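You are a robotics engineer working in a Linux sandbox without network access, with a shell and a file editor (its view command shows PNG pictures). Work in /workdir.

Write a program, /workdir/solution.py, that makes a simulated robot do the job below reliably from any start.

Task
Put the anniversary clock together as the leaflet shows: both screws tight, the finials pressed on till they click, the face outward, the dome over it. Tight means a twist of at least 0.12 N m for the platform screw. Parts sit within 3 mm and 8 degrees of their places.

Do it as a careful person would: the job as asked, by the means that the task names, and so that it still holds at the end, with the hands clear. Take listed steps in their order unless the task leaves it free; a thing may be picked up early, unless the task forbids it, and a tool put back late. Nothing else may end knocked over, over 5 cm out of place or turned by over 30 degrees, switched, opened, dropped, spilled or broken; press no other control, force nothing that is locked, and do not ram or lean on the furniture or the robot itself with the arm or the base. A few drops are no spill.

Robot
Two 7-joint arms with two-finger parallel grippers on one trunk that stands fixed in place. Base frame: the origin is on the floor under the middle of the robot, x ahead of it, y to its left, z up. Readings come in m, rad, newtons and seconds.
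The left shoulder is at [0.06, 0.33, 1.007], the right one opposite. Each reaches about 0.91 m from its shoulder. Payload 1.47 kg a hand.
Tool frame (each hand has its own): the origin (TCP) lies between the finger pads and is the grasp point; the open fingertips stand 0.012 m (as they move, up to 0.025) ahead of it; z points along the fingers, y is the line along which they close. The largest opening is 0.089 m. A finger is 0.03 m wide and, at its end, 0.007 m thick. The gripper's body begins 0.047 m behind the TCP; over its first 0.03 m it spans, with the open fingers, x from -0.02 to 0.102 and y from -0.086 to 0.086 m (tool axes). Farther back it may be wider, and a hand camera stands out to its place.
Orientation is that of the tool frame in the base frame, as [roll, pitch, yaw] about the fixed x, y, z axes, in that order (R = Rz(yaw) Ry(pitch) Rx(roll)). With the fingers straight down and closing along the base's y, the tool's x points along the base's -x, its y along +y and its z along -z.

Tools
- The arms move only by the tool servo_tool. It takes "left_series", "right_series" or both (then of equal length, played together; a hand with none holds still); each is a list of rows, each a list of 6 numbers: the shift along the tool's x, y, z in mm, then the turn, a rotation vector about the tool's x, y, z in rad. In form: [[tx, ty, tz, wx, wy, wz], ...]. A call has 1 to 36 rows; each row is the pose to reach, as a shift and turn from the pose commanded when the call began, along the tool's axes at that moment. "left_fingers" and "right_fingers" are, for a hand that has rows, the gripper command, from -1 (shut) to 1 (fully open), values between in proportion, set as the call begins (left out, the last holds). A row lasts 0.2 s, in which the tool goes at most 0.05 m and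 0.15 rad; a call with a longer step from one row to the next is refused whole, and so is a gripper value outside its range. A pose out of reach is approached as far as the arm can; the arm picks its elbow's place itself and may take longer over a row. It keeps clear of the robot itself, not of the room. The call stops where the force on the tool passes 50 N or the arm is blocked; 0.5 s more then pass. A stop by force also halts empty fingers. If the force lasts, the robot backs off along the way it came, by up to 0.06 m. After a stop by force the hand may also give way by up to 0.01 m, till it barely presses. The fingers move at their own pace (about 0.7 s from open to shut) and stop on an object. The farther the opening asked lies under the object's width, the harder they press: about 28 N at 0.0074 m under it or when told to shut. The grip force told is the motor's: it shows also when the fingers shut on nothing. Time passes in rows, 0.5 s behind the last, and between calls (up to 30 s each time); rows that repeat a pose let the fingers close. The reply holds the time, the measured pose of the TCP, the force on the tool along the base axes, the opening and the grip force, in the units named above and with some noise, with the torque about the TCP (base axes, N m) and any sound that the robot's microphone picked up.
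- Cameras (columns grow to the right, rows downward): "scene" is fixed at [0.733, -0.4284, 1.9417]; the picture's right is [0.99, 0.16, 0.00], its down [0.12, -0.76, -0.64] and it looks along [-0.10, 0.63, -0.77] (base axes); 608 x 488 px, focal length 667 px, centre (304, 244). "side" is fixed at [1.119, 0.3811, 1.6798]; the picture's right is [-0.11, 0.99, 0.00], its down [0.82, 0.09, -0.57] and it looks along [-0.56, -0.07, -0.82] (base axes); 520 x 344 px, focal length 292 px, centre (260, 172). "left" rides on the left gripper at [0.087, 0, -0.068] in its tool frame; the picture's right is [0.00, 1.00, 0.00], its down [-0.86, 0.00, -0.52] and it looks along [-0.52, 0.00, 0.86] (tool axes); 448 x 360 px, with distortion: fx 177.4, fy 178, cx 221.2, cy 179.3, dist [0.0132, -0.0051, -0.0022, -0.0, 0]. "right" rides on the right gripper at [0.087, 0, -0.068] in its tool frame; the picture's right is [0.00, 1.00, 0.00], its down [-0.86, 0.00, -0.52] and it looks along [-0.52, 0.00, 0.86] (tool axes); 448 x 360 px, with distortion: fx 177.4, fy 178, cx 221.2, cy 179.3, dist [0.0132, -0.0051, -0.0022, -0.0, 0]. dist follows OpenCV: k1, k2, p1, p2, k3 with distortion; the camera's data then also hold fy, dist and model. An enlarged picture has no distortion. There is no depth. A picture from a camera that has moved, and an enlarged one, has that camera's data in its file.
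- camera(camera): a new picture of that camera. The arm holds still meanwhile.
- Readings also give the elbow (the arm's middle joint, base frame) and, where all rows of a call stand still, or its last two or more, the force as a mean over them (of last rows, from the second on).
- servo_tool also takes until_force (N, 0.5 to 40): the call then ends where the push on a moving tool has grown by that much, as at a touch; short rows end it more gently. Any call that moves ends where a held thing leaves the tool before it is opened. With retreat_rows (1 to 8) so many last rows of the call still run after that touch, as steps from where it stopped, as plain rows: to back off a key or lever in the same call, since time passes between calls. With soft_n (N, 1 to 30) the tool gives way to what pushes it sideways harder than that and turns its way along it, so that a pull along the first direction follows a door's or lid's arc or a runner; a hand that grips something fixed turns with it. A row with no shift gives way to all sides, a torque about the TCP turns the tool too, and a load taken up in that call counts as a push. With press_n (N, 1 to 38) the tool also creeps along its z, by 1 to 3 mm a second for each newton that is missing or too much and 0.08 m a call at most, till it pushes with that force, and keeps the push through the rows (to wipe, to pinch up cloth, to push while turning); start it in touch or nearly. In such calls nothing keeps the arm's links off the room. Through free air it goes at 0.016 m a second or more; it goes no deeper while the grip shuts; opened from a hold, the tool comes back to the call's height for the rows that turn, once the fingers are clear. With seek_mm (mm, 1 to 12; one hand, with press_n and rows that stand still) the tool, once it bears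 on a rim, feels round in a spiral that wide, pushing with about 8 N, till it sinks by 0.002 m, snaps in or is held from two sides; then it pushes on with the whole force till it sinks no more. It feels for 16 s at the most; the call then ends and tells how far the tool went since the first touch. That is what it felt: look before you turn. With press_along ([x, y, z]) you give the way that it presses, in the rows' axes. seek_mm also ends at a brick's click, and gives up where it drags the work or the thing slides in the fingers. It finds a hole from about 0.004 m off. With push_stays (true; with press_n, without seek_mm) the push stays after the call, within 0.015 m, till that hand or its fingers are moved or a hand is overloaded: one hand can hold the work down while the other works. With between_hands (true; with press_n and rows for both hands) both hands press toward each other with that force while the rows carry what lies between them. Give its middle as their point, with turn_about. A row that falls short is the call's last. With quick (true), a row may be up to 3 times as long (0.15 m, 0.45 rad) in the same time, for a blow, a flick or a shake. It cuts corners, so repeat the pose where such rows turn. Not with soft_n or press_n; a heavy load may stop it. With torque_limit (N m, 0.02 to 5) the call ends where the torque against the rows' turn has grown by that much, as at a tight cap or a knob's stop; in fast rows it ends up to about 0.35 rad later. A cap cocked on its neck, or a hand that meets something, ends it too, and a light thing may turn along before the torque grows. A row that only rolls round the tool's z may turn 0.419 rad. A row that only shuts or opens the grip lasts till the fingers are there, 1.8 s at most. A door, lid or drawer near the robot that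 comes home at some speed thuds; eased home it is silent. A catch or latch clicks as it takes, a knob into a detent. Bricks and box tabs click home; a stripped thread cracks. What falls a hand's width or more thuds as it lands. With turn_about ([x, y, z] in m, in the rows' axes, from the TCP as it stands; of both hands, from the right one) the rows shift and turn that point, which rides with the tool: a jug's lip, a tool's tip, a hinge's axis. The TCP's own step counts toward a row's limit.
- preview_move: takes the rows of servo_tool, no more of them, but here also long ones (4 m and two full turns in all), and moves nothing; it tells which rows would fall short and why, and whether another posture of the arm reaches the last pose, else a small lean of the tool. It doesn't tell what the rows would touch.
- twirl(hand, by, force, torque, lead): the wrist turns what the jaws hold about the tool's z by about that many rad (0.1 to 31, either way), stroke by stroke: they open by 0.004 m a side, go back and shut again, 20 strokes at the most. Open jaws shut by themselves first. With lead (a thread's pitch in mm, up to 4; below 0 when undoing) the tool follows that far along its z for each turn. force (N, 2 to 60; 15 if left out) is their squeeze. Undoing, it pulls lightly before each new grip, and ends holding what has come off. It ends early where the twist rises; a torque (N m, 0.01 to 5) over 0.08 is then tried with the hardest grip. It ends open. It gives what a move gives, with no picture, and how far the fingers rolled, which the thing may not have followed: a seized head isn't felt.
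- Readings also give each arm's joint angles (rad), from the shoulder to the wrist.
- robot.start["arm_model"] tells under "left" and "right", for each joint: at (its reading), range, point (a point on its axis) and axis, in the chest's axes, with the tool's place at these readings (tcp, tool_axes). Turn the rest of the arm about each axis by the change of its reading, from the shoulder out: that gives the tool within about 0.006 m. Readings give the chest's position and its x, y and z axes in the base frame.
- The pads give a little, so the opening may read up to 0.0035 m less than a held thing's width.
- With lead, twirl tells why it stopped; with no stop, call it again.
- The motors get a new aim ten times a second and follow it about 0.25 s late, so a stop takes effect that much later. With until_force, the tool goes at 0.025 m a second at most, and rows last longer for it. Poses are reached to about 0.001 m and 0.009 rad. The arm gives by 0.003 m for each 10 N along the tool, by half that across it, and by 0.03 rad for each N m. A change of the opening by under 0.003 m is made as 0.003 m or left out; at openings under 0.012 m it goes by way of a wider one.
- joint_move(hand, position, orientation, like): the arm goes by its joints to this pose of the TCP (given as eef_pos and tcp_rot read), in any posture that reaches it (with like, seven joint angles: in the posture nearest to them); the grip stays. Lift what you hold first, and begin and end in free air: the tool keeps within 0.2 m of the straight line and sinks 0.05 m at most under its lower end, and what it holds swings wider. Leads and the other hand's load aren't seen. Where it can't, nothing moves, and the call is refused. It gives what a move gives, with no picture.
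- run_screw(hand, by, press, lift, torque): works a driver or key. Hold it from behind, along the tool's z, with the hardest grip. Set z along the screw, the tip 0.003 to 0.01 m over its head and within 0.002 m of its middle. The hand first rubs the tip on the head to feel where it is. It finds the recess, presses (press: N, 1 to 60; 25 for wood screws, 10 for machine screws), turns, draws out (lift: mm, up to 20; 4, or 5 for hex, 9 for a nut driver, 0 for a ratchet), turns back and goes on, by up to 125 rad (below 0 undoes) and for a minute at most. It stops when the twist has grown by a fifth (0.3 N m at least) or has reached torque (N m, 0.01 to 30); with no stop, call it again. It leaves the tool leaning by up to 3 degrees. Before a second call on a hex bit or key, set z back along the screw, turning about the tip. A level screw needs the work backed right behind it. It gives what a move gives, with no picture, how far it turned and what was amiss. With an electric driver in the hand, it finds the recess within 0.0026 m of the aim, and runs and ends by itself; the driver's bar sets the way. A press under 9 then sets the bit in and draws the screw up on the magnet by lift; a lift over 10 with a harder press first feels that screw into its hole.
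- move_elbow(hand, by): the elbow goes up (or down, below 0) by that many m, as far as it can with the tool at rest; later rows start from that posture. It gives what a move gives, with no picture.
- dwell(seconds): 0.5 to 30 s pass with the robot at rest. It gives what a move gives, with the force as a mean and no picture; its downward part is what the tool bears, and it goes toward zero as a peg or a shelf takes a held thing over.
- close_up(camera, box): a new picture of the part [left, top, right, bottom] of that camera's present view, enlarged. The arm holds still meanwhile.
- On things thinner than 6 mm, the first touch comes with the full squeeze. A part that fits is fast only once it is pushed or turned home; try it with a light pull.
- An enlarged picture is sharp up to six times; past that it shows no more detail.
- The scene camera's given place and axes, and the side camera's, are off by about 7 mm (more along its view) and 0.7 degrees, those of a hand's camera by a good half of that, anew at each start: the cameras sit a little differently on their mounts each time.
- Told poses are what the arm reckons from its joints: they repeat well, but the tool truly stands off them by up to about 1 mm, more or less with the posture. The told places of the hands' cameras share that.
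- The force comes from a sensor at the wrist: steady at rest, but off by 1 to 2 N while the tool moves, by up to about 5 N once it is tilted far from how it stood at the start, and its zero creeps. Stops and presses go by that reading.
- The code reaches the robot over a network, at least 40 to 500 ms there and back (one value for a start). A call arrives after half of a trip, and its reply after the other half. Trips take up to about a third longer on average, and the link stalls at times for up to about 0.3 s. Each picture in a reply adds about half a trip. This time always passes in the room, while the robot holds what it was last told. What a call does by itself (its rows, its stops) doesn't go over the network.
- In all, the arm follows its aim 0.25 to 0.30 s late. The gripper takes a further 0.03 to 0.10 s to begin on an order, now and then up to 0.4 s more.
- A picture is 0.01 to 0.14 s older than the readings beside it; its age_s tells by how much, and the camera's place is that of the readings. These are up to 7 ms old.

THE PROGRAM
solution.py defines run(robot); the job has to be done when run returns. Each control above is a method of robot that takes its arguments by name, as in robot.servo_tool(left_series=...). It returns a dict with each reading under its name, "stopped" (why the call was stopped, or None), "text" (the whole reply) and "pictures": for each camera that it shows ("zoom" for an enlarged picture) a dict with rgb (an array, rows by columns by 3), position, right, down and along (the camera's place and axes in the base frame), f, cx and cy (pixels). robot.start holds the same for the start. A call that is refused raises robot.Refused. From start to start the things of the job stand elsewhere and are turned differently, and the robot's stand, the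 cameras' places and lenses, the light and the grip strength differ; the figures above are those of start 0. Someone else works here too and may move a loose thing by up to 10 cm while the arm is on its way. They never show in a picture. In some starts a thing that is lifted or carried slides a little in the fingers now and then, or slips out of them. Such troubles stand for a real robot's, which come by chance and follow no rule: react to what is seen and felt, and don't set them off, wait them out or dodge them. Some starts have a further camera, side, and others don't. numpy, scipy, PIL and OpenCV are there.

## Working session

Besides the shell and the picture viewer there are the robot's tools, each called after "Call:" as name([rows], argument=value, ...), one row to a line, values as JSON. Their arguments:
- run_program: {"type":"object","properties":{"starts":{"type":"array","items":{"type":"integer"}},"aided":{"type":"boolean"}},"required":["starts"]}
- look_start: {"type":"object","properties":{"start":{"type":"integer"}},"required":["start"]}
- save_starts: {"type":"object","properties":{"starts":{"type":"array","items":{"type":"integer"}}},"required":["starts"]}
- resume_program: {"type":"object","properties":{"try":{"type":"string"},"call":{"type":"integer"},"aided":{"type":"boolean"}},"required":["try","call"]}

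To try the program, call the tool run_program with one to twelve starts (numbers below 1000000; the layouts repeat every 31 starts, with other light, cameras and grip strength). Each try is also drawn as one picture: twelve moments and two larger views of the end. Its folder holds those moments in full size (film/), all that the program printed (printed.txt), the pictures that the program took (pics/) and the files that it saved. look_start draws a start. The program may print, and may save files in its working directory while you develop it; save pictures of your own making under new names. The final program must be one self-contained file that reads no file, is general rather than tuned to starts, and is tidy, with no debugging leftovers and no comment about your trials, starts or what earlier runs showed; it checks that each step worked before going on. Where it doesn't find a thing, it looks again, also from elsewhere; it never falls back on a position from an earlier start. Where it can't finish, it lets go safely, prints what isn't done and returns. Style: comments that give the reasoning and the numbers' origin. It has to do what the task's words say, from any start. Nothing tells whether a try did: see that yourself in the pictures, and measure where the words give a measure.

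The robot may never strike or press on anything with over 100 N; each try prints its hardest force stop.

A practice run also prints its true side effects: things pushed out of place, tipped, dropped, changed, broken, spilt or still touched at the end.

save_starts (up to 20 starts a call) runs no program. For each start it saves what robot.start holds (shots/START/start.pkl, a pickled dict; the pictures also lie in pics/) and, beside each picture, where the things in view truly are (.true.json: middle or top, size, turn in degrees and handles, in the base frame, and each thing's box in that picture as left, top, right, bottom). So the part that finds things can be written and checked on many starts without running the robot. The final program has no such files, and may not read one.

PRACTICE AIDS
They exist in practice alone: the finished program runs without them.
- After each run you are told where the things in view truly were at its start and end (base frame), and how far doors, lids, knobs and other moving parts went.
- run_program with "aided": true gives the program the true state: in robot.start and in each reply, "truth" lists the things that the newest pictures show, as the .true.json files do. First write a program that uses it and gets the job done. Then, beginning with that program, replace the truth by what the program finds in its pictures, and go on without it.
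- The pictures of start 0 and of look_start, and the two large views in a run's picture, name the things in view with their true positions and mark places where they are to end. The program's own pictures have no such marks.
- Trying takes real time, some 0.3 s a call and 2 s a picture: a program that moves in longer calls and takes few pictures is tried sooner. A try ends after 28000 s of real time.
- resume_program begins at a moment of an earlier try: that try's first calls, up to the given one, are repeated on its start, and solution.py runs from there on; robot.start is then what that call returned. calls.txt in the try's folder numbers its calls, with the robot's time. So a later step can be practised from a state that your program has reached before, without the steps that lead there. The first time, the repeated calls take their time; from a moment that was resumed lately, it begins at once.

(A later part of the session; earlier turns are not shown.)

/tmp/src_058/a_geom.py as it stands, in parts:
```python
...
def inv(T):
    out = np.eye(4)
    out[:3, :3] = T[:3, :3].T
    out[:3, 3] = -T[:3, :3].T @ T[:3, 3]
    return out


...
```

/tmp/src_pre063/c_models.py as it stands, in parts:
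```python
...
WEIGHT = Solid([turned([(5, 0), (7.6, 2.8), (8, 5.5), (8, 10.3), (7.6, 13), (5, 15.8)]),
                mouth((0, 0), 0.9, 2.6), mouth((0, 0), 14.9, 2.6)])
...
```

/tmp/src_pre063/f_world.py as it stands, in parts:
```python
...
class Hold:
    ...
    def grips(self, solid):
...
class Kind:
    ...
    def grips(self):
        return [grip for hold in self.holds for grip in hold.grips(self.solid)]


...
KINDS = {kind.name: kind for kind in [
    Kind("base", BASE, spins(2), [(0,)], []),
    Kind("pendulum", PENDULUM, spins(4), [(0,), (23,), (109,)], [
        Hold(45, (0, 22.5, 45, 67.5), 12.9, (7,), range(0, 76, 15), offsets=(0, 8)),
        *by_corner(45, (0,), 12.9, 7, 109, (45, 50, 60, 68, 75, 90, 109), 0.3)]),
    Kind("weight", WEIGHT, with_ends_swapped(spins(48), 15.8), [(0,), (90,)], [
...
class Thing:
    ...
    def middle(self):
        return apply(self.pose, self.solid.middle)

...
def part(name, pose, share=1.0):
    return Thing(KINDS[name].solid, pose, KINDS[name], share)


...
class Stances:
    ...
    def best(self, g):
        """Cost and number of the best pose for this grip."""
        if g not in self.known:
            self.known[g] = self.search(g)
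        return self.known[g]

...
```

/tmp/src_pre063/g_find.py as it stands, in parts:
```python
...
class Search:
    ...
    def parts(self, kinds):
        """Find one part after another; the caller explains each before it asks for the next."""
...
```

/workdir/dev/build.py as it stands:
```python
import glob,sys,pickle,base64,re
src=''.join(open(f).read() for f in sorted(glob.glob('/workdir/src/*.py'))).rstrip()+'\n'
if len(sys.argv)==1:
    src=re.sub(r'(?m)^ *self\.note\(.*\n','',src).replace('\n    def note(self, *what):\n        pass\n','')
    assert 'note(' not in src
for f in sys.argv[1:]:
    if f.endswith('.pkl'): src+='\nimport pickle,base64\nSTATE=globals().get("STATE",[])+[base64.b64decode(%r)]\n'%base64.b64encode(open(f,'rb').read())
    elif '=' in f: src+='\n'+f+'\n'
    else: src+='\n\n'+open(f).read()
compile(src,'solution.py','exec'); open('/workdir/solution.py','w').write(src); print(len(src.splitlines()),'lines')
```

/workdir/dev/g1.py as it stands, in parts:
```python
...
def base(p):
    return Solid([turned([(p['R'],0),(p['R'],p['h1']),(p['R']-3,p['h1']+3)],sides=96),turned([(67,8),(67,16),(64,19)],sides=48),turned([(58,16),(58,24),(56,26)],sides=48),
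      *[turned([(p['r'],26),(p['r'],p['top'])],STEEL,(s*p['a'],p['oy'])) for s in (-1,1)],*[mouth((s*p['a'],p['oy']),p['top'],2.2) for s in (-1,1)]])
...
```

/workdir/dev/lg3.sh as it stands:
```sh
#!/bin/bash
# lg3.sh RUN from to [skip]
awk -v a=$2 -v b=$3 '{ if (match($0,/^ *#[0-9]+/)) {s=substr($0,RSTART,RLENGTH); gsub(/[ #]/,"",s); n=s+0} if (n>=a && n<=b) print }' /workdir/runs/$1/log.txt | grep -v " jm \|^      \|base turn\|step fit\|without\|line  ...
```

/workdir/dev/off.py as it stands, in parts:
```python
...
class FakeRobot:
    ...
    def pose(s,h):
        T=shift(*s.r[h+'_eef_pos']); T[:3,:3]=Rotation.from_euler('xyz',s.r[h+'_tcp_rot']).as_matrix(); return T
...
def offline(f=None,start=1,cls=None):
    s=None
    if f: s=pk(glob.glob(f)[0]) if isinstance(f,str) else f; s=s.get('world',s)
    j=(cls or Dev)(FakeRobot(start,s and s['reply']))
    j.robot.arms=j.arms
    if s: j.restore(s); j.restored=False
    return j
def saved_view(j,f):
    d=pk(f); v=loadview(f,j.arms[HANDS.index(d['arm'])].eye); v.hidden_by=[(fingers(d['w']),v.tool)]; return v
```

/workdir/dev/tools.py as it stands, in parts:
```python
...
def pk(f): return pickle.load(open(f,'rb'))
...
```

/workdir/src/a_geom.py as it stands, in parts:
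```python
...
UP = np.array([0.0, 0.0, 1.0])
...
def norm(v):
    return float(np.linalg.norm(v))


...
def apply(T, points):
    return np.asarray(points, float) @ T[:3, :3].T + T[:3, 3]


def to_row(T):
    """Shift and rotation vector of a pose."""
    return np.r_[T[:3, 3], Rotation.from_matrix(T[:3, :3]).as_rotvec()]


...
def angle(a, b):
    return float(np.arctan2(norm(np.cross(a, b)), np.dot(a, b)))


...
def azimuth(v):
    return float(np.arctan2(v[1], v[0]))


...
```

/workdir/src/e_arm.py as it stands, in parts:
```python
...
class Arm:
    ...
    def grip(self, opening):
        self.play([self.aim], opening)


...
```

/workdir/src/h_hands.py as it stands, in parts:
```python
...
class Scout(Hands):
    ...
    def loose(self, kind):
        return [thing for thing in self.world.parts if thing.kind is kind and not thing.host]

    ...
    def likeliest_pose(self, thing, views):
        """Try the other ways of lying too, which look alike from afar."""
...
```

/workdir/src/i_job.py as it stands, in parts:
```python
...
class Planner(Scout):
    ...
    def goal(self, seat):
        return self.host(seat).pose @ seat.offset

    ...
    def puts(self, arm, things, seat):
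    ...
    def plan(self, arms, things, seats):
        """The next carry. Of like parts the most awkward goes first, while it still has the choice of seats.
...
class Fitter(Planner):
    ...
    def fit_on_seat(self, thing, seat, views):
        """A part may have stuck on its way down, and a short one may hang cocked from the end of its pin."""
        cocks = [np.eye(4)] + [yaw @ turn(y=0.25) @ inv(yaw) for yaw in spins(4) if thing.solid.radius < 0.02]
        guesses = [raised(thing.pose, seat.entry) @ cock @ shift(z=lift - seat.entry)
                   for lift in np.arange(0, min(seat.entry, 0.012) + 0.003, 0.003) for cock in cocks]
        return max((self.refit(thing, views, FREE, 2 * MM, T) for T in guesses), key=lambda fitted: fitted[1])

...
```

```bash
cd /workdir; export OMP_NUM_THREADS=1 OPENBLAS_NUM_THREADS=1; cat > /tmp/c8.py <<'E'
exec(open('/workdir/dev/off.py').read()); VERBOSE=0
tilt=lambda T:np.degrees(angle(T[:3,2],UP))
def case(R,fs,lay):
    j=offline(R+fs[0]+'.pkl',lay); V=[saved_view(j,R+f+'.pkl') for f in fs]; d=pk(R+fs[0]+'.pkl'); return j,V,d
R='/workdir/runs/062_start40/'
j,V,d=case(R,['n0251_examine_weight0','n0251_examine_weight1'],9)
th=min(j.loose(KINDS['weight']),key=lambda t:norm(t.middle-apply(d['T'],WEIGHT.middle))); t0=time.time()
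T,s=j.likeliest_pose(th,V); print('lean',s,tilt(T),time.time()-t0); th.pose=T
j.note=lambda *a:None
p=j.plan(j.arms,[th],[q for q in j.seats if q.kind.name=='weight' and not q.thing]); print(p.cost,p.seat,p.grip and (p.grip.rough,to_row(inv(p.grip.pose))))
j,V,d=case(R,['n0474_onseat_weight0','n0474_onseat_weight1'],9); j.note=lambda *a:None
seat=min([q for q in j.seats if q.kind.name=='weight'],key=lambda q:norm(j.goal(q)[:2,3]-d['T'][:2,3])); th=part('weight',j.goal(seat)); t0=time.time()
th.pose,s=j.fit_on_seat(th,seat,V); print('cocked',s,tilt(th.pose),(th.pose-j.goal(seat))[:3,3]*1000,time.time()-t0)
j.world.parts.append(th); T,s=j.likeliest_pose(th,V); print('examined',s,tilt(T),(T-j.goal(seat))[:3,3]*1000); th.pose=T
p=j.plan(j.arms,[th],[q for q in j.seats if q.kind.name=='weight' and not q.thing]); print(p.cost,p.seat,p.grip and (p.grip.rough,to_row(inv(p.grip.pose))))
for R,lay in (('/workdir/runs/062_start32/',1),('/workdir/runs/062_start47/',16)):
  for f in sorted(glob.glob(R+'n*_confirm_*0.pkl')):
    j,V,d=case('',[f[:-4]],lay); seat=min([q for q in j.seats if q.kind.name==d['name'] and q.thing],key=lambda q:norm(j.goal(q)[:2,3]-d['T'][:2,3]))
    T,s=j.fit_on_seat(seat.thing,seat,V); print(d['name'],'%.2f'%s,'%.0f'%tilt(T),((T-j.goal(seat))[:3,3]*1000).round(1),end=' | ')
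  print()
for f in sorted(glob.glob('/workdir/runs/06*/n*_onseat_*0.pkl'))[::3][:14]:
    j,V,d=case('',[f[:-4],f[:-5]+'1'],1); seat=min([q for q in j.seats if q.kind.name==d['name']],key=lambda q:norm(j.goal(q)[:2,3]-d['T'][:2,3]))
    T,s=j.fit_on_seat(part(d['name'],j.goal(seat)),seat,V); print(f[14:-4],'%.2f'%s,'%.0f'%tilt(T),((T-j.goal(seat))[:3,3]*1000).round(1))
E
timeout 550 python /tmp/c8.py 2>&1 | tail -30
```

```text
lean 0.8534031413612565 40.81334984060579 3.52767014503479
1.424756537992872 <__main__.Seat object at 0x7f2c9db70e10> (False, array([-0.01,  0.  ,  0.03, -0.  , -3.  , -0.  ]))
cocked 0.6487804878048781 17.572201546006458 [-0.58  0.13  9.27] 0.8722484111785889
examined 0.6987951807228916 89.02601425793793 [ 4.54 -7.9  16.8 ]
6.461876475316261 None (False, array([ 0.01, -0.01,  0.02, -1.21,  1.21,  1.21]))
pendulum 0.66 1 [0.3 0.2 0.6] | weight 0.85 3 [ 2.  -0.7  5. ] | weight 0.86 5 [ 2.8 -0.1  5.9] | weight 0.82 2 [ 3.4 -1.   5.4] | weight 0.89 3 [2.  0.  5.1] | pillar 0.75 3 [-0.2 -0.7  4.4] | pillar 0.76 3 [-0.6  0.3  3.5] | platform 0.86 1 [ 0.1  0.4 -1.3] | movement 0.85 0 [ 0.  -0.4  1.5] | finial 0.95 1 [-1.1  1.4  3.9] | finial 1.00 1 [2.  0.9 4.1] | finial 0.96 1 [-2.1  0.5  4.4] | finial 0.93 0 [ 1.3 -0.8  3.3] | face 0.80 0 [ 0.6 -0.2  0.7] | 
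pendulum 0.65 1 [-0.1 -0.1  0.5] | weight 0.87 1 [2.8 0.2 3.9] | weight 0.90 2 [ 1.7 -0.   4.3] | weight 0.86 2 [ 1.6 -0.7  4.4] | weight 0.85 1 [2.6 0.2 3.7] | pillar 0.77 4 [-1.3  0.1  2.8] | pillar 0.88 1 [-0.4 -0.6  1.6] | platform 0.85 0 [ 0.3  0.3 -1.5] | movement 0.81 0 [ 1.1  0.4 -0.1] | finial 0.97 0 [-0.6 -1.9  4.3] | finial 0.97 0 [ 1.4 -0.2  4.1] | finial 0.98 0 [-0.1 -0.2  2.7] | finial 0.96 0 [-1.1  0.7 -0.3] | finial 0.99 0 [-0.6 -1.8  4.5] | finial 0.88 1 [ 1.3 -0.6  3.1] | face 1.00 1 [ 0.4 -0.4 -0.1] | 
060_start18/n1192_onseat_finial0 0.36 9 [-0.9  2.  -5.7]
060_start19/n1271_onseat_finial0 0.27 29 [-0.2 -5.  -3.6]
060_start19/n1900_onseat_finial0 0.41 22 [ 0.4 -4.  -1.7]
062_start39/n1198_onseat_movement0 0.18 7 [-3.4  0.8  1.5]
062_start39/n1751_onseat_movement0 0.15 8 [-2.6 -3.   1.3]
062_start40/n0474_onseat_weight0 0.65 18 [-0.6  0.1  9.3]
062_start40/n0889_onseat_weight0 0.71 4 [-0.2  0.3 15.7]
062_start40/n1283_onseat_weight0 0.24 12 [-0.9  1.7  3.8]
062_start40/n1505_onseat_weight0 0.63 4 [-0.1  0.6 16.2]
062_start40/n1910_onseat_weight0 0.24 23 [1.6 4.9 2.9]
```

```bash
cd /workdir; python dev/build.py dev/dbg.py KEEP=1 MAXT=12; rm -rf /tmp/src_063; cp -r src /tmp/src_063; df -h /workdir | tail -1
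```

```text
3211 lines
/dev/vda        252G   21G   61G  25% /
```

Call:
run_program(starts=[20,21,22,23,24,25,26,27])

```text
start 20: the program ran to its end; ended at 2484 s after 1958 calls; force stops 0; side effects: ck weight3 on the floor; picture: runs/063_start20/film.png
truly, at the start (base frame, m): clock base middle [0.691, 0.063, 0.788], turned -118.0 degrees; pendulum middle [0.706, 0.253, 0.779], turned 103.0 degrees; pendulum weight middle [0.566, 0.241, 0.756], turned 82.0 degrees; pendulum weight middle [0.656, 0.499, 0.748], turned 15.0 degrees; pendulum weight middle [0.582, 0.413, 0.756], turned 96.0 degrees; pendulum weight middle [0.606, 0.521, 0.748], turned -2.0 degrees; pillar middle [0.645, 0.427, 0.781], turned -91.0 degrees; pillar middle [0.645, 0.367, 0.781], turned -91.0 degrees; platform middle [0.814, 0.418, 0.752], turned 12.0 degrees; clock movement middle [0.658, -0.199, 0.769], turned 73.0 degrees; clock face middle [0.749, 0.261, 0.776], turned -91.0 degrees; clear dome middle [0.799, -0.18, 0.845], turned -85.0 degrees; platform screw middle [0.738, -0.363, 0.744], turned -101.0 degrees; finial middle [0.608, -0.345, 0.754], turned -141.0 degrees; finial middle [0.743, -0.291, 0.754], turned -77.0 degrees; stubby screwdriver middle [0.59, -0.16, 0.764], turned -90.0 degrees
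truly, at the end (base frame, m): clock base middle [0.691, 0.063, 0.788], turned -118.0 degrees; pendulum middle [0.691, 0.063, 0.797], turned 62.0 degrees; pendulum weight middle [0.601, 0.431, 0.756], turned 72.0 degrees; pendulum weight middle [0.67, 0.057, 0.784], turned 9.0 degrees; pendulum weight middle [0.685, 0.085, 0.784], turned 114.0 degrees; pendulum weight middle [0.302, 0.496, 0.008], turned 46.0 degrees; pillar middle [0.645, 0.427, 0.781], turned -91.0 degrees; pillar middle [0.645, 0.367, 0.781], turned -91.0 degrees; platform middle [0.814, 0.418, 0.752], turned 12.0 degrees; clock movement middle [0.658, -0.199, 0.769], turned 73.0 degrees; clock face middle [0.749, 0.261, 0.776], turned -91.0 degrees; clear dome middle [0.799, -0.18, 0.845], turned -85.0 degrees; platform screw middle [0.658, -0.073, 0.744], turned 115.0 degrees; platform screw middle [0.738, -0.363, 0.744], turned -101.0 degrees; finial middle [0.608, -0.345, 0.754], turned -141.0 degrees; finial middle [0.743, -0.291, 0.754], turned -77.0 degrees
While trying to fit the weight (2 to go): no hand can take the weight as it lay.
While trying to fit the weight (2 to go): the weight is not where it was.
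While trying to fit the weight (2 to go): the weight is not where it was.
While trying to fit the weight (2 to go): the weight is not where it was.
While trying to fit the weight (2 to go): no hand can take the weight as it lay.
While trying to fit the weight (2 to go): the weight is not where it was.
While trying to fit the weight (2 to go): no hand can take the weight as it lay.
While trying to fit the weight (2 to go): no hand can take the weight as it lay.
While trying to fit the weight (2 to go): no hand can take the weight as it lay.
Not done: fit the weight (2 to go); fit the pillar (2 to go); fit the platform (1 to go); fit the screw (2 to go); tighten the screws; fit the movement (1 to go); fit the finial (2 to go); fit the face (1 to go); fit the dome (1 to go).
calls 1958 t 2484 real 3773

start 21: the program ran to its end; ended at 1751 s after 1190 calls; force stops 0; side effects: none; picture: runs/063_start21/film.png
truly, at the start (base frame, m): clock base middle [0.589, 0.057, 0.788], turned 86.0 degrees; pendulum middle [0.72, 0.234, 0.771], turned -146.0 degrees; pendulum weight middle [0.528, 0.374, 0.748], turned -84.0 degrees; pendulum weight middle [0.541, 0.334, 0.748], turned -8.0 degrees; pendulum weight middle [0.62, 0.285, 0.756], turned 5.0 degrees; pendulum weight middle [0.568, 0.242, 0.748], turned 119.0 degrees; pillar middle [0.66, 0.48, 0.781], turned -90.0 degrees; pillar middle [0.66, 0.42, 0.781], turned -90.0 degrees; platform middle [0.772, 0.382, 0.754], turned 2.0 degrees; clock movement middle [0.696, -0.332, 0.769], turned 114.0 degrees; clock face middle [0.765, 0.315, 0.776], turned -90.0 degrees; clear dome middle [0.709, -0.183, 0.845], turned -87.0 degrees; platform screw middle [0.536, -0.368, 0.744], turned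 26.0 degrees; finial middle [0.793, -0.298, 0.754], turned 25.0 degrees; finial middle [0.645, -0.286, 0.754], turned 71.0 degrees; stubby screwdriver middle [0.573, -0.165, 0.764], turned -87.0 degrees
truly, at the end (base frame, m): clock base middle [0.588, 0.058, 0.788], turned 85.0 degrees; pendulum middle [0.588, 0.057, 0.797], turned 175.0 degrees; pendulum weight middle [0.573, 0.075, 0.784], turned -18.0 degrees; pendulum weight middle [0.57, 0.043, 0.784], turned -5.0 degrees; pendulum weight middle [0.602, 0.041, 0.784], turned -4.0 degrees; pendulum weight middle [0.605, 0.072, 0.784], turned -164.0 degrees; pillar middle [0.591, 0.099, 0.798], turned -123.0 degrees; pillar middle [0.584, 0.016, 0.798], turned -114.0 degrees; platform middle [0.588, 0.058, 0.837], turned -95.0 degrees; clock movement middle [0.585, 0.058, 0.857], turned -94.0 degrees; clock face middle [0.576, 0.058, 0.867], turned -94.0 degrees; clear dome middle [0.589, 0.057, 0.854], turned -83.0 degrees; platform screw middle [0.591, 0.1, 0.836], turned 95.0 degrees; platform screw middle [0.585, 0.016, 0.836], turned -1.0 degrees; finial middle [0.589, 0.041, 0.889], turned -133.0 degrees; finial middle [0.591, 0.075, 0.889], turned -163.0 degrees
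While trying to fit the weight (3 to go): the weight is not where it was.
The clock is put together.
calls 1190 t 1751 real 3321

start 22: the program ran to its end; ended at 2106 s after 1086 calls; force stops 0; side effects: none; picture: runs/063_start22/film.png
truly, at the start (base frame, m): clock base middle [0.664, 0.089, 0.788], turned -45.0 degrees; pendulum middle [0.709, 0.299, 0.779], turned 139.0 degrees; pendulum weight middle [0.586, 0.243, 0.748], turned -37.0 degrees; pendulum weight middle [0.745, 0.531, 0.756], turned 43.0 degrees; pendulum weight middle [0.618, 0.507, 0.756], turned -91.0 degrees; pendulum weight middle [0.581, 0.547, 0.748], turned -175.0 degrees; pillar middle [0.648, 0.489, 0.781], turned -89.0 degrees; pillar middle [0.649, 0.429, 0.781], turned -89.0 degrees; platform middle [0.816, 0.436, 0.753], turned -2.0 degrees; clock movement middle [0.833, -0.235, 0.766], turned -28.0 degrees; clock face middle [0.755, 0.325, 0.776], turned -89.0 degrees; clear dome middle [0.725, -0.185, 0.845], turned -90.0 degrees; platform screw middle [0.542, -0.165, 0.744], turned -17.0 degrees; finial middle [0.855, -0.287, 0.746], turned -119.0 degrees; finial middle [0.733, -0.281, 0.754], turned 12.0 degrees; stubby screwdriver middle [0.59, -0.16, 0.764], turned -90.0 degrees
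truly, at the end (base frame, m): clock base middle [0.66, 0.09, 0.788], turned -45.0 degrees; pendulum middle [0.661, 0.09, 0.797], turned 135.0 degrees; pendulum weight middle [0.638, 0.09, 0.784], turned -79.0 degrees; pendulum weight middle [0.661, 0.068, 0.784], turned 104.0 degrees; pendulum weight middle [0.683, 0.091, 0.784], turned 109.0 degrees; pendulum weight middle [0.661, 0.112, 0.784], turned -151.0 degrees; pillar middle [0.631, 0.119, 0.798], turned -124.0 degrees; pillar middle [0.69, 0.061, 0.798], turned -126.0 degrees; platform middle [0.661, 0.09, 0.837], turned -44.0 degrees; clock movement middle [0.663, 0.093, 0.857], turned 135.0 degrees; clock face middle [0.67, 0.1, 0.867], turned 135.0 degrees; clear dome middle [0.66, 0.089, 0.854], turned -72.0 degrees; platform screw middle [0.63, 0.12, 0.836], turned -51.0 degrees; platform screw middle [0.69, 0.061, 0.836], turned -128.0 degrees; finial middle [0.671, 0.077, 0.889], turned 162.0 degrees; finial middle [0.647, 0.101, 0.889], turned -148.0 degrees
The clock is put together.
calls 1086 t 2106 real 3880

start 23: the program ran to its end; ended at 2151 s after 1291 calls; force stops 0; side effects: none; picture: runs/063_start23/film.png
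truly, at the start (base frame, m): clock base middle [0.618, 0.079, 0.788], turned 128.0 degrees; pendulum middle [0.689, 0.227, 0.771], turned -7.0 degrees; pendulum weight middle [0.538, 0.509, 0.748], turned 85.0 degrees; pendulum weight middle [0.539, 0.368, 0.748], turned -166.0 degrees; pendulum weight middle [0.581, 0.291, 0.756], turned -171.0 degrees; pillar middle [0.66, 0.48, 0.781], turned -90.0 degrees; pillar middle [0.66, 0.42, 0.781], turned -90.0 degrees; platform middle [0.815, 0.457, 0.757], turned 9.0 degrees; clock movement middle [0.678, -0.329, 0.769], turned -76.0 degrees; clock face middle [0.765, 0.315, 0.776], turned -90.0 degrees; clear dome middle [0.853, -0.26, 0.842], turned -145.0 degrees; platform screw middle [0.564, -0.281, 0.752], turned 58.0 degrees; finial middle [0.624, -0.327, 0.754], turned 87.0 degrees; finial middle [0.718, -0.317, 0.754], turned 110.0 degrees; stubby screwdriver middle [0.565, -0.191, 0.764], turned -77.0 degrees; clock board middle [0.666, -0.229, 0.75], turned -77.0 degrees
truly, at the end (base frame, m): clock base middle [0.619, 0.077, 0.788], turned 128.0 degrees; pendulum middle [0.619, 0.077, 0.797], turned -54.0 degrees; pendulum weight middle [0.596, 0.08, 0.784], turned -90.0 degrees; pendulum weight middle [0.616, 0.055, 0.784], turned -123.0 degrees; pendulum weight middle [0.622, 0.099, 0.784], turned 57.0 degrees; pendulum weight middle [0.641, 0.073, 0.784], turned -132.0 degrees; pillar middle [0.644, 0.044, 0.798], turned -127.0 degrees; pillar middle [0.593, 0.11, 0.798], turned -130.0 degrees; platform middle [0.619, 0.077, 0.837], turned -52.0 degrees; clock movement middle [0.616, 0.075, 0.857], turned -53.0 degrees; clock face middle [0.609, 0.069, 0.867], turned -53.0 degrees; clear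 dome middle [0.618, 0.077, 0.854], turned -121.0 degrees; platform screw middle [0.644, 0.044, 0.836], turned 154.0 degrees; platform screw middle [0.593, 0.11, 0.836], turned 60.0 degrees; finial middle [0.631, 0.064, 0.889], turned -147.0 degrees; finial middle [0.61, 0.092, 0.889], turned -179.0 degrees
While trying to fit the movement (1 to go): the movement slipped out of the right hand.
The clock is put together.
calls 1291 t 2150 real 3905

start 24: the program ran to its end; ended at 2221 s after 1441 calls; force stops 0; side effects: none; picture: runs/063_start24/film.png
truly, at the start (base frame, m): clock base middle [0.503, 0.466, 0.788], turned -78.0 degrees; pendulum middle [0.399, 0.574, 0.771], turned 81.0 degrees; pendulum weight middle [0.12, 0.703, 0.756], turned -50.0 degrees; pendulum weight middle [0.241, 0.6, 0.756], turned -14.0 degrees; pendulum weight middle [0.457, 0.708, 0.748], turned 145.0 degrees; pendulum weight middle [0.164, 0.782, 0.748], turned 17.0 degrees; pillar middle [0.201, 0.722, 0.781], turned -49.0 degrees; pillar middle [0.24, 0.676, 0.781], turned -49.0 degrees; platform middle [0.34, 0.741, 0.764], turned -92.0 degrees; clock movement middle [0.758, 0.183, 0.769], turned -3.0 degrees; clock face middle [0.388, 0.666, 0.776], turned -49.0 degrees; clear dome middle [0.714, 0.311, 0.845], turned -45.0 degrees; platform screw middle [0.619, 0.118, 0.744], turned 111.0 degrees; platform screw middle [0.73, 0.095, 0.752], turned 17.0 degrees; finial middle [0.785, 0.378, 0.746], turned -72.0 degrees; finial middle [0.796, 0.269, 0.754], turned -58.0 degrees
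truly, at the end (base frame, m): clock base middle [0.502, 0.467, 0.788], turned -78.0 degrees; pendulum middle [0.502, 0.467, 0.797], turned 100.0 degrees; pendulum weight middle [0.515, 0.486, 0.784], turned -132.0 degrees; pendulum weight middle [0.521, 0.454, 0.784], turned 12.0 degrees; pendulum weight middle [0.49, 0.448, 0.784], turned 119.0 degrees; pendulum weight middle [0.484, 0.48, 0.784], turned 100.0 degrees; pillar middle [0.494, 0.508, 0.798], turned -80.0 degrees; pillar middle [0.511, 0.426, 0.798], turned -115.0 degrees; platform middle [0.503, 0.467, 0.837], turned -78.0 degrees; clock movement middle [0.499, 0.467, 0.857], turned -77.0 degrees; clock face middle [0.49, 0.465, 0.867], turned -77.0 degrees; clear dome middle [0.503, 0.468, 0.854], turned -33.0 degrees; finial middle [0.508, 0.451, 0.889], turned 132.0 degrees; finial middle [0.501, 0.485, 0.889], turned -170.0 degrees
While trying to fit the weight (2 to go): the weight slipped out of the left hand.
While trying to fit the finial (2 to go): the fingers closed to 23.1 mm on the finial.
The clock is put together.
calls 1441 t 2220 real 3856

start 25: the program ran to its end; ended at 2346 s after 1651 calls; force stops 0; side effects: none; picture: runs/063_start25/film.png
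truly, at the start (base frame, m): clock base middle [0.647, 0.068, 0.788], turned -129.0 degrees; pendulum middle [0.676, 0.364, 0.779], turned 70.0 degrees; pendulum weight middle [0.598, 0.537, 0.748], turned -61.0 degrees; pendulum weight middle [0.599, 0.373, 0.756], turned 13.0 degrees; pendulum weight middle [0.586, 0.284, 0.756], turned 46.0 degrees; pendulum weight middle [0.536, 0.538, 0.748], turned -43.0 degrees; pillar middle [0.66, 0.48, 0.781], turned -90.0 degrees; pillar middle [0.66, 0.42, 0.781], turned -90.0 degrees; platform middle [0.823, 0.373, 0.752], turned -109.0 degrees; clock movement middle [0.626, -0.314, 0.769], turned -89.0 degrees; clock face middle [0.765, 0.315, 0.776], turned -90.0 degrees; clear dome middle [0.708, -0.193, 0.845], turned -89.0 degrees; platform screw middle [0.625, -0.098, 0.752], turned 123.0 degrees; platform screw middle [0.799, -0.373, 0.744], turned 137.0 degrees; finial middle [0.837, -0.241, 0.746], turned -116.0 degrees; finial middle [0.716, -0.322, 0.754], turned 88.0 degrees
truly, at the end (base frame, m): clock base middle [0.646, 0.067, 0.788], turned -129.0 degrees; pendulum middle [0.647, 0.067, 0.797], turned 51.0 degrees; pendulum weight middle [0.624, 0.064, 0.784], turned 24.0 degrees; pendulum weight middle [0.649, 0.044, 0.784], turned -19.0 degrees; pendulum weight middle [0.669, 0.069, 0.784], turned 17.0 degrees; pendulum weight middle [0.644, 0.089, 0.784], turned -110.0 degrees; pillar middle [0.673, 0.099, 0.798], turned -108.0 degrees; pillar middle [0.62, 0.034, 0.798], turned -105.0 degrees; platform middle [0.646, 0.067, 0.837], turned -129.0 degrees; clock movement middle [0.626, -0.314, 0.769], turned -89.0 degrees; clock face middle [0.765, 0.315, 0.776], turned -90.0 degrees; clear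 dome middle [0.708, -0.193, 0.845], turned -89.0 degrees; platform screw middle [0.619, 0.034, 0.836], turned 56.0 degrees; platform screw middle [0.914, -0.289, 0.746], turned -164.0 degrees; finial middle [0.837, -0.241, 0.746], turned -116.0 degrees; finial middle [0.715, -0.322, 0.754], turned 175.0 degrees
While trying to fit the screw (2 to go): the screw slipped out of the right hand.
While trying to fit the screw (1 to go): the screw slipped out of the right hand.
While trying to fit the screw (1 to go): the screw is not where it was.
While trying to fit the screw (1 to go): the screw is not where it was.
While trying to fit the screw (1 to go): the screw is not where it was.
While trying to fit the screw (1 to go): the screw is not where it was.
While trying to fit the screw (1 to go): no hand can take the screw as it lay.
While trying to fit the screw (1 to go): the screw is not where it was.
While trying to fit the screw (1 to go): the screw is not where it was.
While trying to fit the screw (1 to go): the screw is not where it was.
Not done: fit the screw (1 to go); tighten the screws; fit the movement (1 to go); fit the finial (2 to go); fit the face (1 to go); fit the dome (1 to go).
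calls 1651 t 2345 real 3052

start 26: the program ran to its end; ended at 703 s after 452 calls; force stops 0; side effects: none; picture: runs/063_start26/film.png
truly, at the start (base frame, m): clock base middle [0.703, 0.045, 0.788], turned -151.0 degrees; pendulum middle [0.668, 0.334, 0.779], turned 133.0 degrees; pendulum weight middle [0.672, 0.516, 0.756], turned -155.0 degrees; pendulum weight middle [0.577, 0.303, 0.756], turned 88.0 degrees; pendulum weight middle [0.52, 0.351, 0.748], turned -84.0 degrees; pendulum weight middle [0.621, 0.503, 0.756], turned -66.0 degrees; pillar middle [0.638, 0.472, 0.781], turned -83.0 degrees; pillar middle [0.644, 0.412, 0.781], turned -83.0 degrees; platform middle [0.788, 0.44, 0.756], turned 127.0 degrees; clock movement middle [0.635, -0.301, 0.769], turned -94.0 degrees; clock face middle [0.761, 0.32, 0.776], turned -83.0 degrees; clear dome middle [0.746, -0.203, 0.845], turned 3.0 degrees; platform screw middle [0.542, -0.212, 0.744], turned -40.0 degrees; platform screw middle [0.549, -0.343, 0.752], turned -21.0 degrees; finial middle [0.858, -0.276, 0.746], turned 50.0 degrees; finial middle [0.868, -0.314, 0.746], turned 176.0 degrees
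truly, at the end (base frame, m): clock base middle [0.703, 0.045, 0.788], turned -151.0 degrees; pendulum middle [0.703, 0.045, 0.797], turned 119.0 degrees; pendulum weight middle [0.555, -0.019, 0.748], turned 178.0 degrees; pendulum weight middle [0.554, 0.071, 0.748], turned 7.0 degrees; pendulum weight middle [0.681, 0.052, 0.784], turned 108.0 degrees; pendulum weight middle [0.709, 0.067, 0.784], turned -124.0 degrees; pillar middle [0.638, 0.472, 0.781], turned -83.0 degrees; pillar middle [0.644, 0.412, 0.781], turned -83.0 degrees; platform middle [0.788, 0.44, 0.756], turned 127.0 degrees; clock movement middle [0.635, -0.301, 0.769], turned -94.0 degrees; clock face middle [0.761, 0.32, 0.776], turned -83.0 degrees; clear dome middle [0.746, -0.203, 0.845], turned 3.0 degrees; platform screw middle [0.542, -0.212, 0.744], turned -40.0 degrees; platform screw middle [0.549, -0.343, 0.752], turned -21.0 degrees; finial middle [0.858, -0.276, 0.746], turned 50.0 degrees; finial middle [0.868, -0.314, 0.746], turned 176.0 degrees
Not done: fit the weight (2 to go); fit the pillar (2 to go); fit the platform (1 to go); fit the screw (2 to go); tighten the screws; fit the movement (1 to go); fit the finial (2 to go); fit the face (1 to go); fit the dome (1 to go).
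calls 452 t 703 real 1107

start 27: the program ran to its end; ended at 2027 s after 1164 calls; force stops 0; side effects: none; picture: runs/063_start27/film.png
truly, at the start (base frame, m): clock base middle [0.631, 0.077, 0.788], turned 177.0 degrees; pendulum middle [0.71, 0.244, 0.779], turned 161.0 degrees; pendulum weight middle [0.641, 0.522, 0.748], turned 8.0 degrees; pendulum weight middle [0.548, 0.437, 0.756], turned -48.0 degrees; pendulum weight middle [0.576, 0.534, 0.748], turned -21.0 degrees; pendulum weight middle [0.588, 0.249, 0.756], turned -171.0 degrees; pillar middle [0.652, 0.462, 0.781], turned -88.0 degrees; pillar middle [0.654, 0.402, 0.781], turned -88.0 degrees; platform middle [0.792, 0.398, 0.754], turned 137.0 degrees; clock movement middle [0.636, -0.324, 0.769], turned 145.0 degrees; clock face middle [0.763, 0.301, 0.776], turned -88.0 degrees; clear dome middle [0.875, -0.228, 0.837], turned 85.0 degrees; platform screw middle [0.552, -0.292, 0.752], turned 55.0 degrees; platform screw middle [0.788, -0.086, 0.752], turned 160.0 degrees; finial middle [0.773, -0.231, 0.754], turned 118.0 degrees; finial middle [0.628, -0.24, 0.754], turned -91.0 degrees
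truly, at the end (base frame, m): clock base middle [0.63, 0.077, 0.788], turned 177.0 degrees; pendulum middle [0.63, 0.077, 0.797], turned 178.0 degrees; pendulum weight middle [0.614, 0.062, 0.784], turned 148.0 degrees; pendulum weight middle [0.647, 0.092, 0.784], turned 122.0 degrees; pendulum weight middle [0.615, 0.093, 0.784], turned -114.0 degrees; pendulum weight middle [0.646, 0.061, 0.784], turned 36.0 degrees; pillar middle [0.672, 0.075, 0.798], turned -116.0 degrees; pillar middle [0.589, 0.079, 0.798], turned -117.0 degrees; platform middle [0.631, 0.077, 0.837], turned 177.0 degrees; clock movement middle [0.631, 0.08, 0.857], turned 178.0 degrees; clock face middle [0.631, 0.09, 0.867], turned 178.0 degrees; clear dome middle [0.631, 0.077, 0.854], turned 125.0 degrees; platform screw middle [0.588, 0.079, 0.836], turned 2.0 degrees; platform screw middle [0.672, 0.075, 0.836], turned 168.0 degrees; finial middle [0.648, 0.074, 0.889], turned -64.0 degrees; finial middle [0.614, 0.076, 0.889], turned -159.0 degrees
While trying to fit the pillar (2 to go): the pillar is not where it was.
The clock is put together.
calls 1164 t 2027 real 3818
```

```bash
cd /workdir; W=150 dev/lg3.sh 063_start26 200 460 "host\|last look\|grip w" 
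```

```text
#209 examine weight [620.6 502.3 756.4] tilt 0.0 0.88
#209 plan weight left 0.8106 left 1.3793 direct [ 11.5 0. 28.89 -0. -3141.59 -0. ]
#222 in hand weight [708.2 68. 808.3] tilt 0.2 0.877 [-0.05 0.07 -0.4 0. 0.16 -0. ]
#230 lowered True [0.45 0.01 1.36] [ 0.2 -0.5 0.8]
#234 confirm weight [708.7 66.5 783. ] tilt 0.3 0.7273 [-0.44 -0.4 0.08 -4.21 3.65 0. ]
#234 plan weight right 1.3166 left 3.0461 staged [ 0. 0. 27.39 -0. -3141.59 -0. ]
#244 examine weight [671.5 515.1 756.1] tilt 1.6 0.8856
#244 plan weight right 1.3166 left 3.1427 staged [ 0. 0. 27.39 -0. -3141.59 -0. ]
#258 in hand weight [552.1 69.3 761.9] tilt 0.3 0.7119 [ 0.13 0.05 -0.13 -0.07 -0.05 -0. ]
#260 set down True [-0.17 -0.08 0.47]
#262 plan weight right 1.3166 left 3.0003 staged [ 0. 0. 27.39 -0. -3141.59 -0. ]
#270 examine weight [576.4 301.8 756.2] tilt 0.0 0.9
#270 plan weight right 1.3166 left 2.9004 staged [ 0. 0. 27.39 -0. -3141.59 -0. ]
#281 in hand weight [554.9 -18.7 761.9] tilt 0.1 0.7312 [ 0.14 0.01 -0.17 0.03 0.77 0. ]
#283 set down True [ 0.17 -0.04 0.54]
#285 plan weight right 1.3166 right 2.8793 staged [ 0. 0. 27.39 -0. -3141.59 -0. ]
#295 examine weight [554.8 -19.9 748.6] tilt 0.0 0.8571
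#295 plan weight right 1.3166 right 2.8723 staged [ 0. 0. 27.39 -0. -3141.59 -0. ]
#305 in hand weight [624.7 -48.3 761.7] tilt 0.3 0.7255 [0.17 0.05 0.33 0.04 0.25 0. ]
#307 set down True [-0.05 0.18 0.39]
#309 plan weight right 1.3166 right 2.7303 staged [ 0. 0. 27.39 -0. -3141.59 -0. ]
#316 examine weight [553.1 70. 748.8] tilt 0.0 0.8636
#316 plan weight right 1.3166 right 2.7152 staged [ 0. 0. 27.39 -0. -3141.59 -0. ]
#328 in hand weight [556.1 -20.2 761.7] tilt 0.1 0.7295 [ 0.19 0.1 0.21 -0.02 0.33 -0. ]
#330 set down True [ 0.43 -0.22 0.52]
#332 plan weight right 1.3166 right 2.7211 staged [ 0. 0. 27.39 -0. -3141.59 -0. ]
#338 examine weight [625.6 -48.2 748.7] tilt 0.0 0.8454
#338 plan weight right 1.3166 right 2.7128 staged [ 0. 0. 27.39 -0. -3141.59 -0. ]
#349 in hand weight [553.5 70.1 761.5] tilt 0.1 0.6632 [ 0.2 0. 0.38 -0.08 0.19 -0. ]
#351 set down True [0.65 0.64 0.59]
#353 plan weight right 1.3166 right 2.8741 staged [ 0. 0. 27.39 -0. -3141.59 -0. ]
#361 examine weight [555.2 -19.9 748.8] tilt 0.0 0.8586
#361 plan weight right 1.3166 right 2.8722 staged [ 0. 0. 27.39 -0. -3141.59 -0. ]
#373 in hand weight [625.6 -49.7 761.6] tilt 0.4 0.6532 [ 0.22 0.09 0.62 0.06 -0.19 -0. ]
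#375 set down True [0.21 0.18 0.45]
#377 plan weight right 1.3166 right 2.7157 staged [ 0. 0. 27.39 -0. -3141.59 -0. ]
#385 examine weight [625.2 -48.6 748.7] tilt 0.0 0.8696
#385 plan weight right 1.3166 right 2.7116 staged [ 0. 0. 27.39 -0. -3141.59 -0. ]
#397 in hand weight [554.9 -20.5 761.4] tilt 0.4 0.7661 [ 0.21 0.11 0.33 -0.01 0.57 -0. ]
#399 set down True [ 0.43 -0.52 0.31]
#401 plan weight right 1.3166 right 2.8877 staged [ 0. 0. 27.39 -0. -3141.59 -0. ]
#408 examine weight [555.2 -19.9 749. ] tilt 0.0 0.8889
#408 plan weight right 1.3166 right 2.872 staged [ 0. 0. 27.39 -0. -3141.59 -0. ]
#420 in hand weight [625. -48.8 761.8] tilt 0.4 0.7131 [ 0.19 0.08 0.48 0.06 -0. 0. ]
#422 set down True [0.16 0.25 0.45]
#424 plan weight right 1.3166 right 2.725 staged [ 0. 0. 27.39 -0. -3141.59 -0. ]
#432 examine weight [625.4 -48.2 748.7] tilt 0.0 0.8592
#432 plan weight right 1.3166 right 2.7115 staged [ 0. 0. 27.39 -0. -3141.59 -0. ]
#443 in hand weight [554.9 -20.2 761.5] tilt 0.1 0.7459 [ 0.2 0.11 0.31 -0.02 0.71 0. ]
#445 set down True [ 0.38 -0.07 0.69]
```

```bash
cd /workdir; W=130 dev/lg3.sh 063_start20 215 520 "host\|last look"; grep -A20 "survey table" runs/063_start20/log.txt | grep "weight\|survey" | tr -s ' ' | tr '\n' ' ' | sed 's/#/\n#/g' | head -5
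```

```text
#218 grip weight 0.016 0.0163 [ 0.2 -0.07 -0.05 -1.79 1.39 1.5 ]
#224 in hand weight [684.3 84.7 807.4] tilt 0.4 0.8986 [ 0.02 0.05 -0.35 0.1 -0.45 0.01]
#230 lowered True [ 0.2 -0.02 1.22] [-0.5 0.4 0.5]
#233 confirm weight [684. 84.2 782.3] tilt 0.1 0.79 [ 0.05 -0.56 0.22 1.34 -0.87 -0. ]
#233 plan weight None inf None inf staged None
#243 examine weight [606.1 519.3 747.4] tilt 0.0 0.8858
#243 plan weight None inf None inf staged None
#243 sweep 0.5554
#246 swept [ 0.22 -0.05 0.29]
#247 plan weight None inf None inf staged None
#254 examine weight [559.5 519.5 746.8] tilt 0.0 0.9464
#254 plan weight None inf None inf staged None
#254 sweep 0.5629
#258 swept [ 0.08 -0.33 0.29]
#259 plan weight None inf None inf staged None
#267 examine weight [513.3 518.6 748. ] tilt 142.5 0.9804
#267 plan weight None inf None inf staged None
TROUBLE no hand can take the weight as it lay 'bring', 'take', 'take', 'take']
#343 survey table 0.7387 
#359 plan weight None inf None inf staged None
#367 examine weight [512.8 519.2 747.4] tilt 0.0 0.8165
#367 plan weight None inf None inf staged None
#367 sweep 0.5158
 #370 servo_tool heard thud, thud, thud stopped None
#370 swept [-0.64 0.33 -0.51]
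#371 plan weight None inf None inf staged None
#379 examine weight [471.7 516.8 748.4] tilt 80.8 0.0532
#383 examine weight [472.7 506.9 746.8] tilt 92.0 0.1034
TROUBLE the weight is not where it was 'bring', 'take', 'take', 'examine']
#458 survey table 0.7387 

#96 t=56 survey table 0.7394   weight [605. 519. 748.] t2   weight [655. 498. 748.] t90   weight [566. 241. 755.] t1   weight [581. 412. 756.] t1  
#343 t=455 survey table 0.7387   weight [512. 519. 747.] t91   weight [565. 241. 755.] t2  
#458 t=624 survey table 0.7387   weight [566. 240. 755.] t1  
#546 t=680 survey table 0.7387   weight [566. 240. 756.] t2  
```

```bash
cd /workdir; export OMP_NUM_THREADS=1 OPENBLAS_NUM_THREADS=1; ls runs/063_start2[06]/s*.pkl | head -30 | tr '\n' ' '; sed -n 10,60p dev/t8.py; cat > /tmp/c9.py <<'E'
exec(open('/workdir/dev/off.py').read()); VERBOSE=0
for f in sys.argv[1:]:
    j=offline(f,1); j.note=lambda *a:None
    print(f,'base',j.base.pose[:3,3]*1000,np.degrees(azimuth(j.base.pose[:3,0])),[ (t.kind.name,(t.middle[:2]*1000).round()) for t in j.world.parts if norm(t.middle-j.base.middle)<.27 and not t.host])
    for seat in [q for q in j.seats if q.kind.name=='weight']:
        for arm in j.arms:
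            if seat.thing: continue
            P=j.puts(arm,j.loose(seat.kind),seat); res=sorted([(P.best(g)[0]+gr.cost,g) for g,gr in enumerate(P.grips)])
            print(' seat',(j.goal(seat)[:2,3]*1000).round(),arm.name,'d%.0f'%(1000*norm((j.goal(seat)[:3,3]-arm.shoulder)[:2])),[('%.1f'%c,'lean%.0f'%np.degrees(np.arctan2(-P.grips[g].pose[2,0],-P.grips[g].pose[2,2])),(inv(P.grips[g].pose)@np.r_[P.grips[g].point,1])[[0,2]].round(3)*1000) for c,g in res[:5] if np.isfinite(c)])
E
python /tmp/c9.py $(ls runs/063_start20/s*weight4.pkl runs/063_start26/s*weight4.pkl) $(ls runs/063_start20/s*weight2.pkl | head -1) $(ls runs/063_start26/s*weight2.pkl | head -1)
```

```text
runs/063_start20/s0164_weight4.pkl runs/063_start20/s0203_weight3.pkl runs/063_start20/s0233_weight2.pkl runs/063_start20/s0269_weight2.pkl runs/063_start20/s0385_weight2.pkl runs/063_start20/s0615_weight2.pkl runs/063_start20/s0825_weight2.pkl runs/063_start20/s1052_weight2.pkl runs/063_start20/s1291_weight2.pkl runs/063_start20/s1504_weight2.pkl runs/063_start20/s1734_weight2.pkl runs/063_start26/s0160_weight4.pkl runs/063_start26/s0198_weight3.pkl runs/063_start26/s0234_weight2.pkl runs/063_start26/s0262_weight2.pkl runs/063_start26/s0285_weight2.pkl runs/063_start26/s0309_weight2.pkl runs/063_start26/s0332_weight2.pkl runs/063_start26/s0353_weight2.pkl runs/063_start26/s0377_weight2.pkl runs/063_start26/s0401_weight2.pkl runs/063_start26/s0424_weight2.pkl         j.take_post(arm,thing.middle,thing.solid.radius,()); return []
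    def pick(j,plan,views):
        j.last=plan; G=plan.taken@plan.grip.pose; j.travel(plan.arm,backed(G,.04),G,backed(G,.04),opening=plan.grip.width+plan.spare+.01); plan.arm.grip(plan.grip.width); plan.arm.held=plan.thing,inv(plan.grip.pose); plan.arm.plan=plan
    def sight_blade(j,arm): pass
    def feel_hold(j,arm): pass
    def sight_offer(j,plan,pose): print(' FLIP',end=''); return pose
    def grasp(j,plan,pose):
        plan.arm.go(pose@plan.grip.pose); plan.arm.grip(plan.grip.width); plan.arm.held=plan.thing,inv(plan.grip.pose); plan.arm.plan=plan
    def carry(j,arm,pose,h):
        G=pose@inv(arm.held[1]); j.travel(arm,raised(G,h),G,raised(G,.04)); arm.held=None
    def set_down(j,arm,pose,look=True):
        p=j.last; th=p.thing; j.carry(arm,pose,.03)
        if th.solid is SCREWDRIVER and pose is p.taken: return
        print(' %s %s%.1f(t%.0f>%.0f h%.0f %s)'%(th.kind.name[:6],arm.name[0],p.cost,tilt(th.pose),tilt(pose),1000*(apply(pose,th.solid.points)[:,2].min()-j.world.ground(pose[:3,3])),(pose[:2,3]*1000).round()),end='')
        th.pose=pose; m=th.middle
        if p.grip.rough: print('ROUGH',end='')
        if p.grip.rough and th.solid is PLATFORM and .19<pose[2,2]<.9: th.pose=shift(*m[:2],j.world.ground(m))@turn(z=azimuth(pose[:3,0]))@th.kind.rests[0]
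        if th.solid is WEIGHT: th.pose=raised(pose,j.world.ground(m)-apply(pose,th.solid.points)[:,2].min())
    def insert(j,arm,seat):
        p=j.last; j.carry(arm,p.put,seat.clear+.025)
        if p.cost>3: print(' %s %s%.1f'%(seat.kind.name[:4],arm.name[0],p.cost),end='')
        p.thing.pose=raised(p.put,-seat.release); p.thing.host=j.host(seat); seat.thing=p.thing
    def measure_host(j,*a): pass
    def aim_at(j,*a): pass
    def search_seats(j,*a): pass
    def press_home(j,seat): seat.snug=True
    def run_down(j,seat): seat.snug=True
    def drive(j,arm,seat,start):
        if seat is j.screws[0]: print(' drv %s%.1f'%(arm.name[0],j.last.cost),end='')
        held=arm.held; j.carry(arm,start,.04); arm.held=held; seat.tight=True
_route=route
def route(arm,room,goal,opening,ample):
    way=_route(arm,room,goal,opening,ample)
    if not way: print(' noway%.0f'%(1000*ample),end='')
    return way
def sim(j,skip=()):
    if os.environ.get("UPTO"): j.seats=j.seats[:int(os.environ["UPTO"])]
    out=[]
    for words,act in iter(lambda:next(j.undone(),None),None):
        out.append(words)
        if out.count(words)>5: print(' LOOP',words,end=''); return
        try: act()
        except Trouble as t:
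            for a in j.arms: a.held=None
            print(' **%s: %s**'%(words,t),end=''); pickle.dump(j.state(),open('/tmp/fail_%d_%s.pkl'%(s,words.split()[2]),'wb'))
            if 'tighten' in words:
                for q in j.screws: q.tight=True
                continue
            if 'fit' not in words: return
            seat=act.args[0][0]; L=j.loose(seat.kind); th=L[0] if L else part(seat.kind.name,np.eye(4)); print((th.middle*1000).round(),'t%.0f'%tilt(th.pose),end='')
            th.pose=j.goal(seat); th.host=j.host(seat); seat.thing=th
runs/063_start20/s0164_weight4.pkl base [690.06  62.15 738.77] 62.451165581750864 [('base', array([690.,  62.])), ('screwdriver', array([ 589., -160.])), ('movement', array([ 658., -199.])), ('weight', array([566., 241.])), ('screw', array([658., -73.])), ('face', array([750., 261.]))]
 seat [697.  41.] left d699 []
 seat [697.  41.] right d737 []
 seat [683.  84.] left d670 [('0.7', 'lean-8', array([ 9., 19.])), ('0.7', 'lean-8', array([ 9., 21.])), ('0.7', 'lean0', array([12., 19.])), ('0.8', 'lean-15', array([ 9., 19.])), ('0.8', 'lean0', array([12., 21.]))]
 seat [683.  84.] right d748 [('1.8', 'lean-15', array([11., 21.])), ('1.9', 'lean-30', array([ 9., 21.])), ('1.9', 'lean15', array([-12.,  21.])), ('1.9', 'lean-30', array([ 9., 19.])), ('2.0', 'lean-15', array([12., 19.]))]
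 seat [669.  55.] left d668 [('0.6', 'lean-8', array([ 9., 19.])), ('0.7', 'lean0', array([12., 19.])), ('0.7', 'lean-8', array([ 9., 21.])), ('0.7', 'lean-15', array([ 9., 19.])), ('0.8', 'lean-8', array([11., 19.]))]
 seat [669.  55.] right d720 [('0.8', 'lean-15', array([ 9., 19.])), ('0.9', 'lean15', array([-9., 19.])), ('0.9', 'lean-15', array([ 9., 21.])), ('0.9', 'lean-15', array([12., 19.])), ('1.0', 'lean-8', array([ 9., 19.]))]
 seat [712.  69.] left d702 []
 seat [712.  69.] right d764 []
runs/063_start26/s0160_weight4.pkl base [702.59  44.98 740.01] 29.03877628746146 [('base', array([703.,  45.])), ('dome', array([ 746., -204.])), ('screwdriver', array([ 594., -153.]))]
 seat [696.  23.] left d706 []
 seat [696.  23.] right d728 [('1.3', 'lean-15', array([12., 19.])), ('1.4', 'lean15', array([-12.,  19.])), ('1.5', 'lean-30', array([ 9., 21.])), ('1.5', 'lean-15', array([11., 21.])), ('1.5', 'lean15', array([-12.,  21.]))]
 seat [709.  67.] left d700 [('0.7', 'lean-8', array([ 9., 19.])), ('0.8', 'lean-8', array([ 9., 21.])), ('0.8', 'lean-15', array([ 9., 19.])), ('0.8', 'lean8', array([-9., 19.])), ('0.9', 'lean-8', array([11., 19.]))]
 seat [709.  67.] right d760 []
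 seat [681.  51.] left d681 [('0.7', 'lean-8', array([ 9., 19.])), ('0.7', 'lean0', array([12., 19.])), ('0.8', 'lean-8', array([ 9., 21.])), ('0.8', 'lean-15', array([ 9., 19.])), ('0.8', 'lean-8', array([11., 19.]))]
 seat [681.  51.] right d729 [('1.4', 'lean-15', array([12., 19.])), ('1.4', 'lean15', array([-12.,  19.])), ('1.5', 'lean-30', array([ 9., 21.])), ('1.5', 'lean-15', array([11., 21.])), ('1.6', 'lean15', array([-12.,  21.]))]
 seat [724.  39.] left d725 []
 seat [724.  39.] right d760 []
runs/063_start20/s0233_weight2.pkl base [689.99  62.19 738.88] 62.284233463824364 [('base', array([690.,  62.])), ('screwdriver', array([ 589., -160.])), ('movement', array([ 658., -199.])), ('weight', array([566., 241.])), ('screw', array([658., -73.])), ('face', array([750., 261.]))]
 seat [697.  41.] left d700 []
 seat [697.  41.] right d737 []
 seat [712.  69.] left d702 []
 seat [712.  69.] right d764 []
runs/063_start26/s0234_weight2.pkl base [702.6   44.65 739.95] 29.06706241951734 [('base', array([703.,  45.])), ('dome', array([ 746., -204.])), ('screwdriver', array([ 594., -153.]))]
 seat [696.  24.] left d705 []
 seat [696.  24.] right d727 [('1.3', 'lean-15', array([12., 19.])), ('1.4', 'lean15', array([-12.,  19.])), ('1.6', 'lean-15', array([11., 21.])), ('1.6', 'lean-30', array([ 9., 21.])), ('1.6', 'lean15', array([-12.,  21.]))]
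 seat [723.  39.] left d724 []
 seat [723.  39.] right d759 []
```

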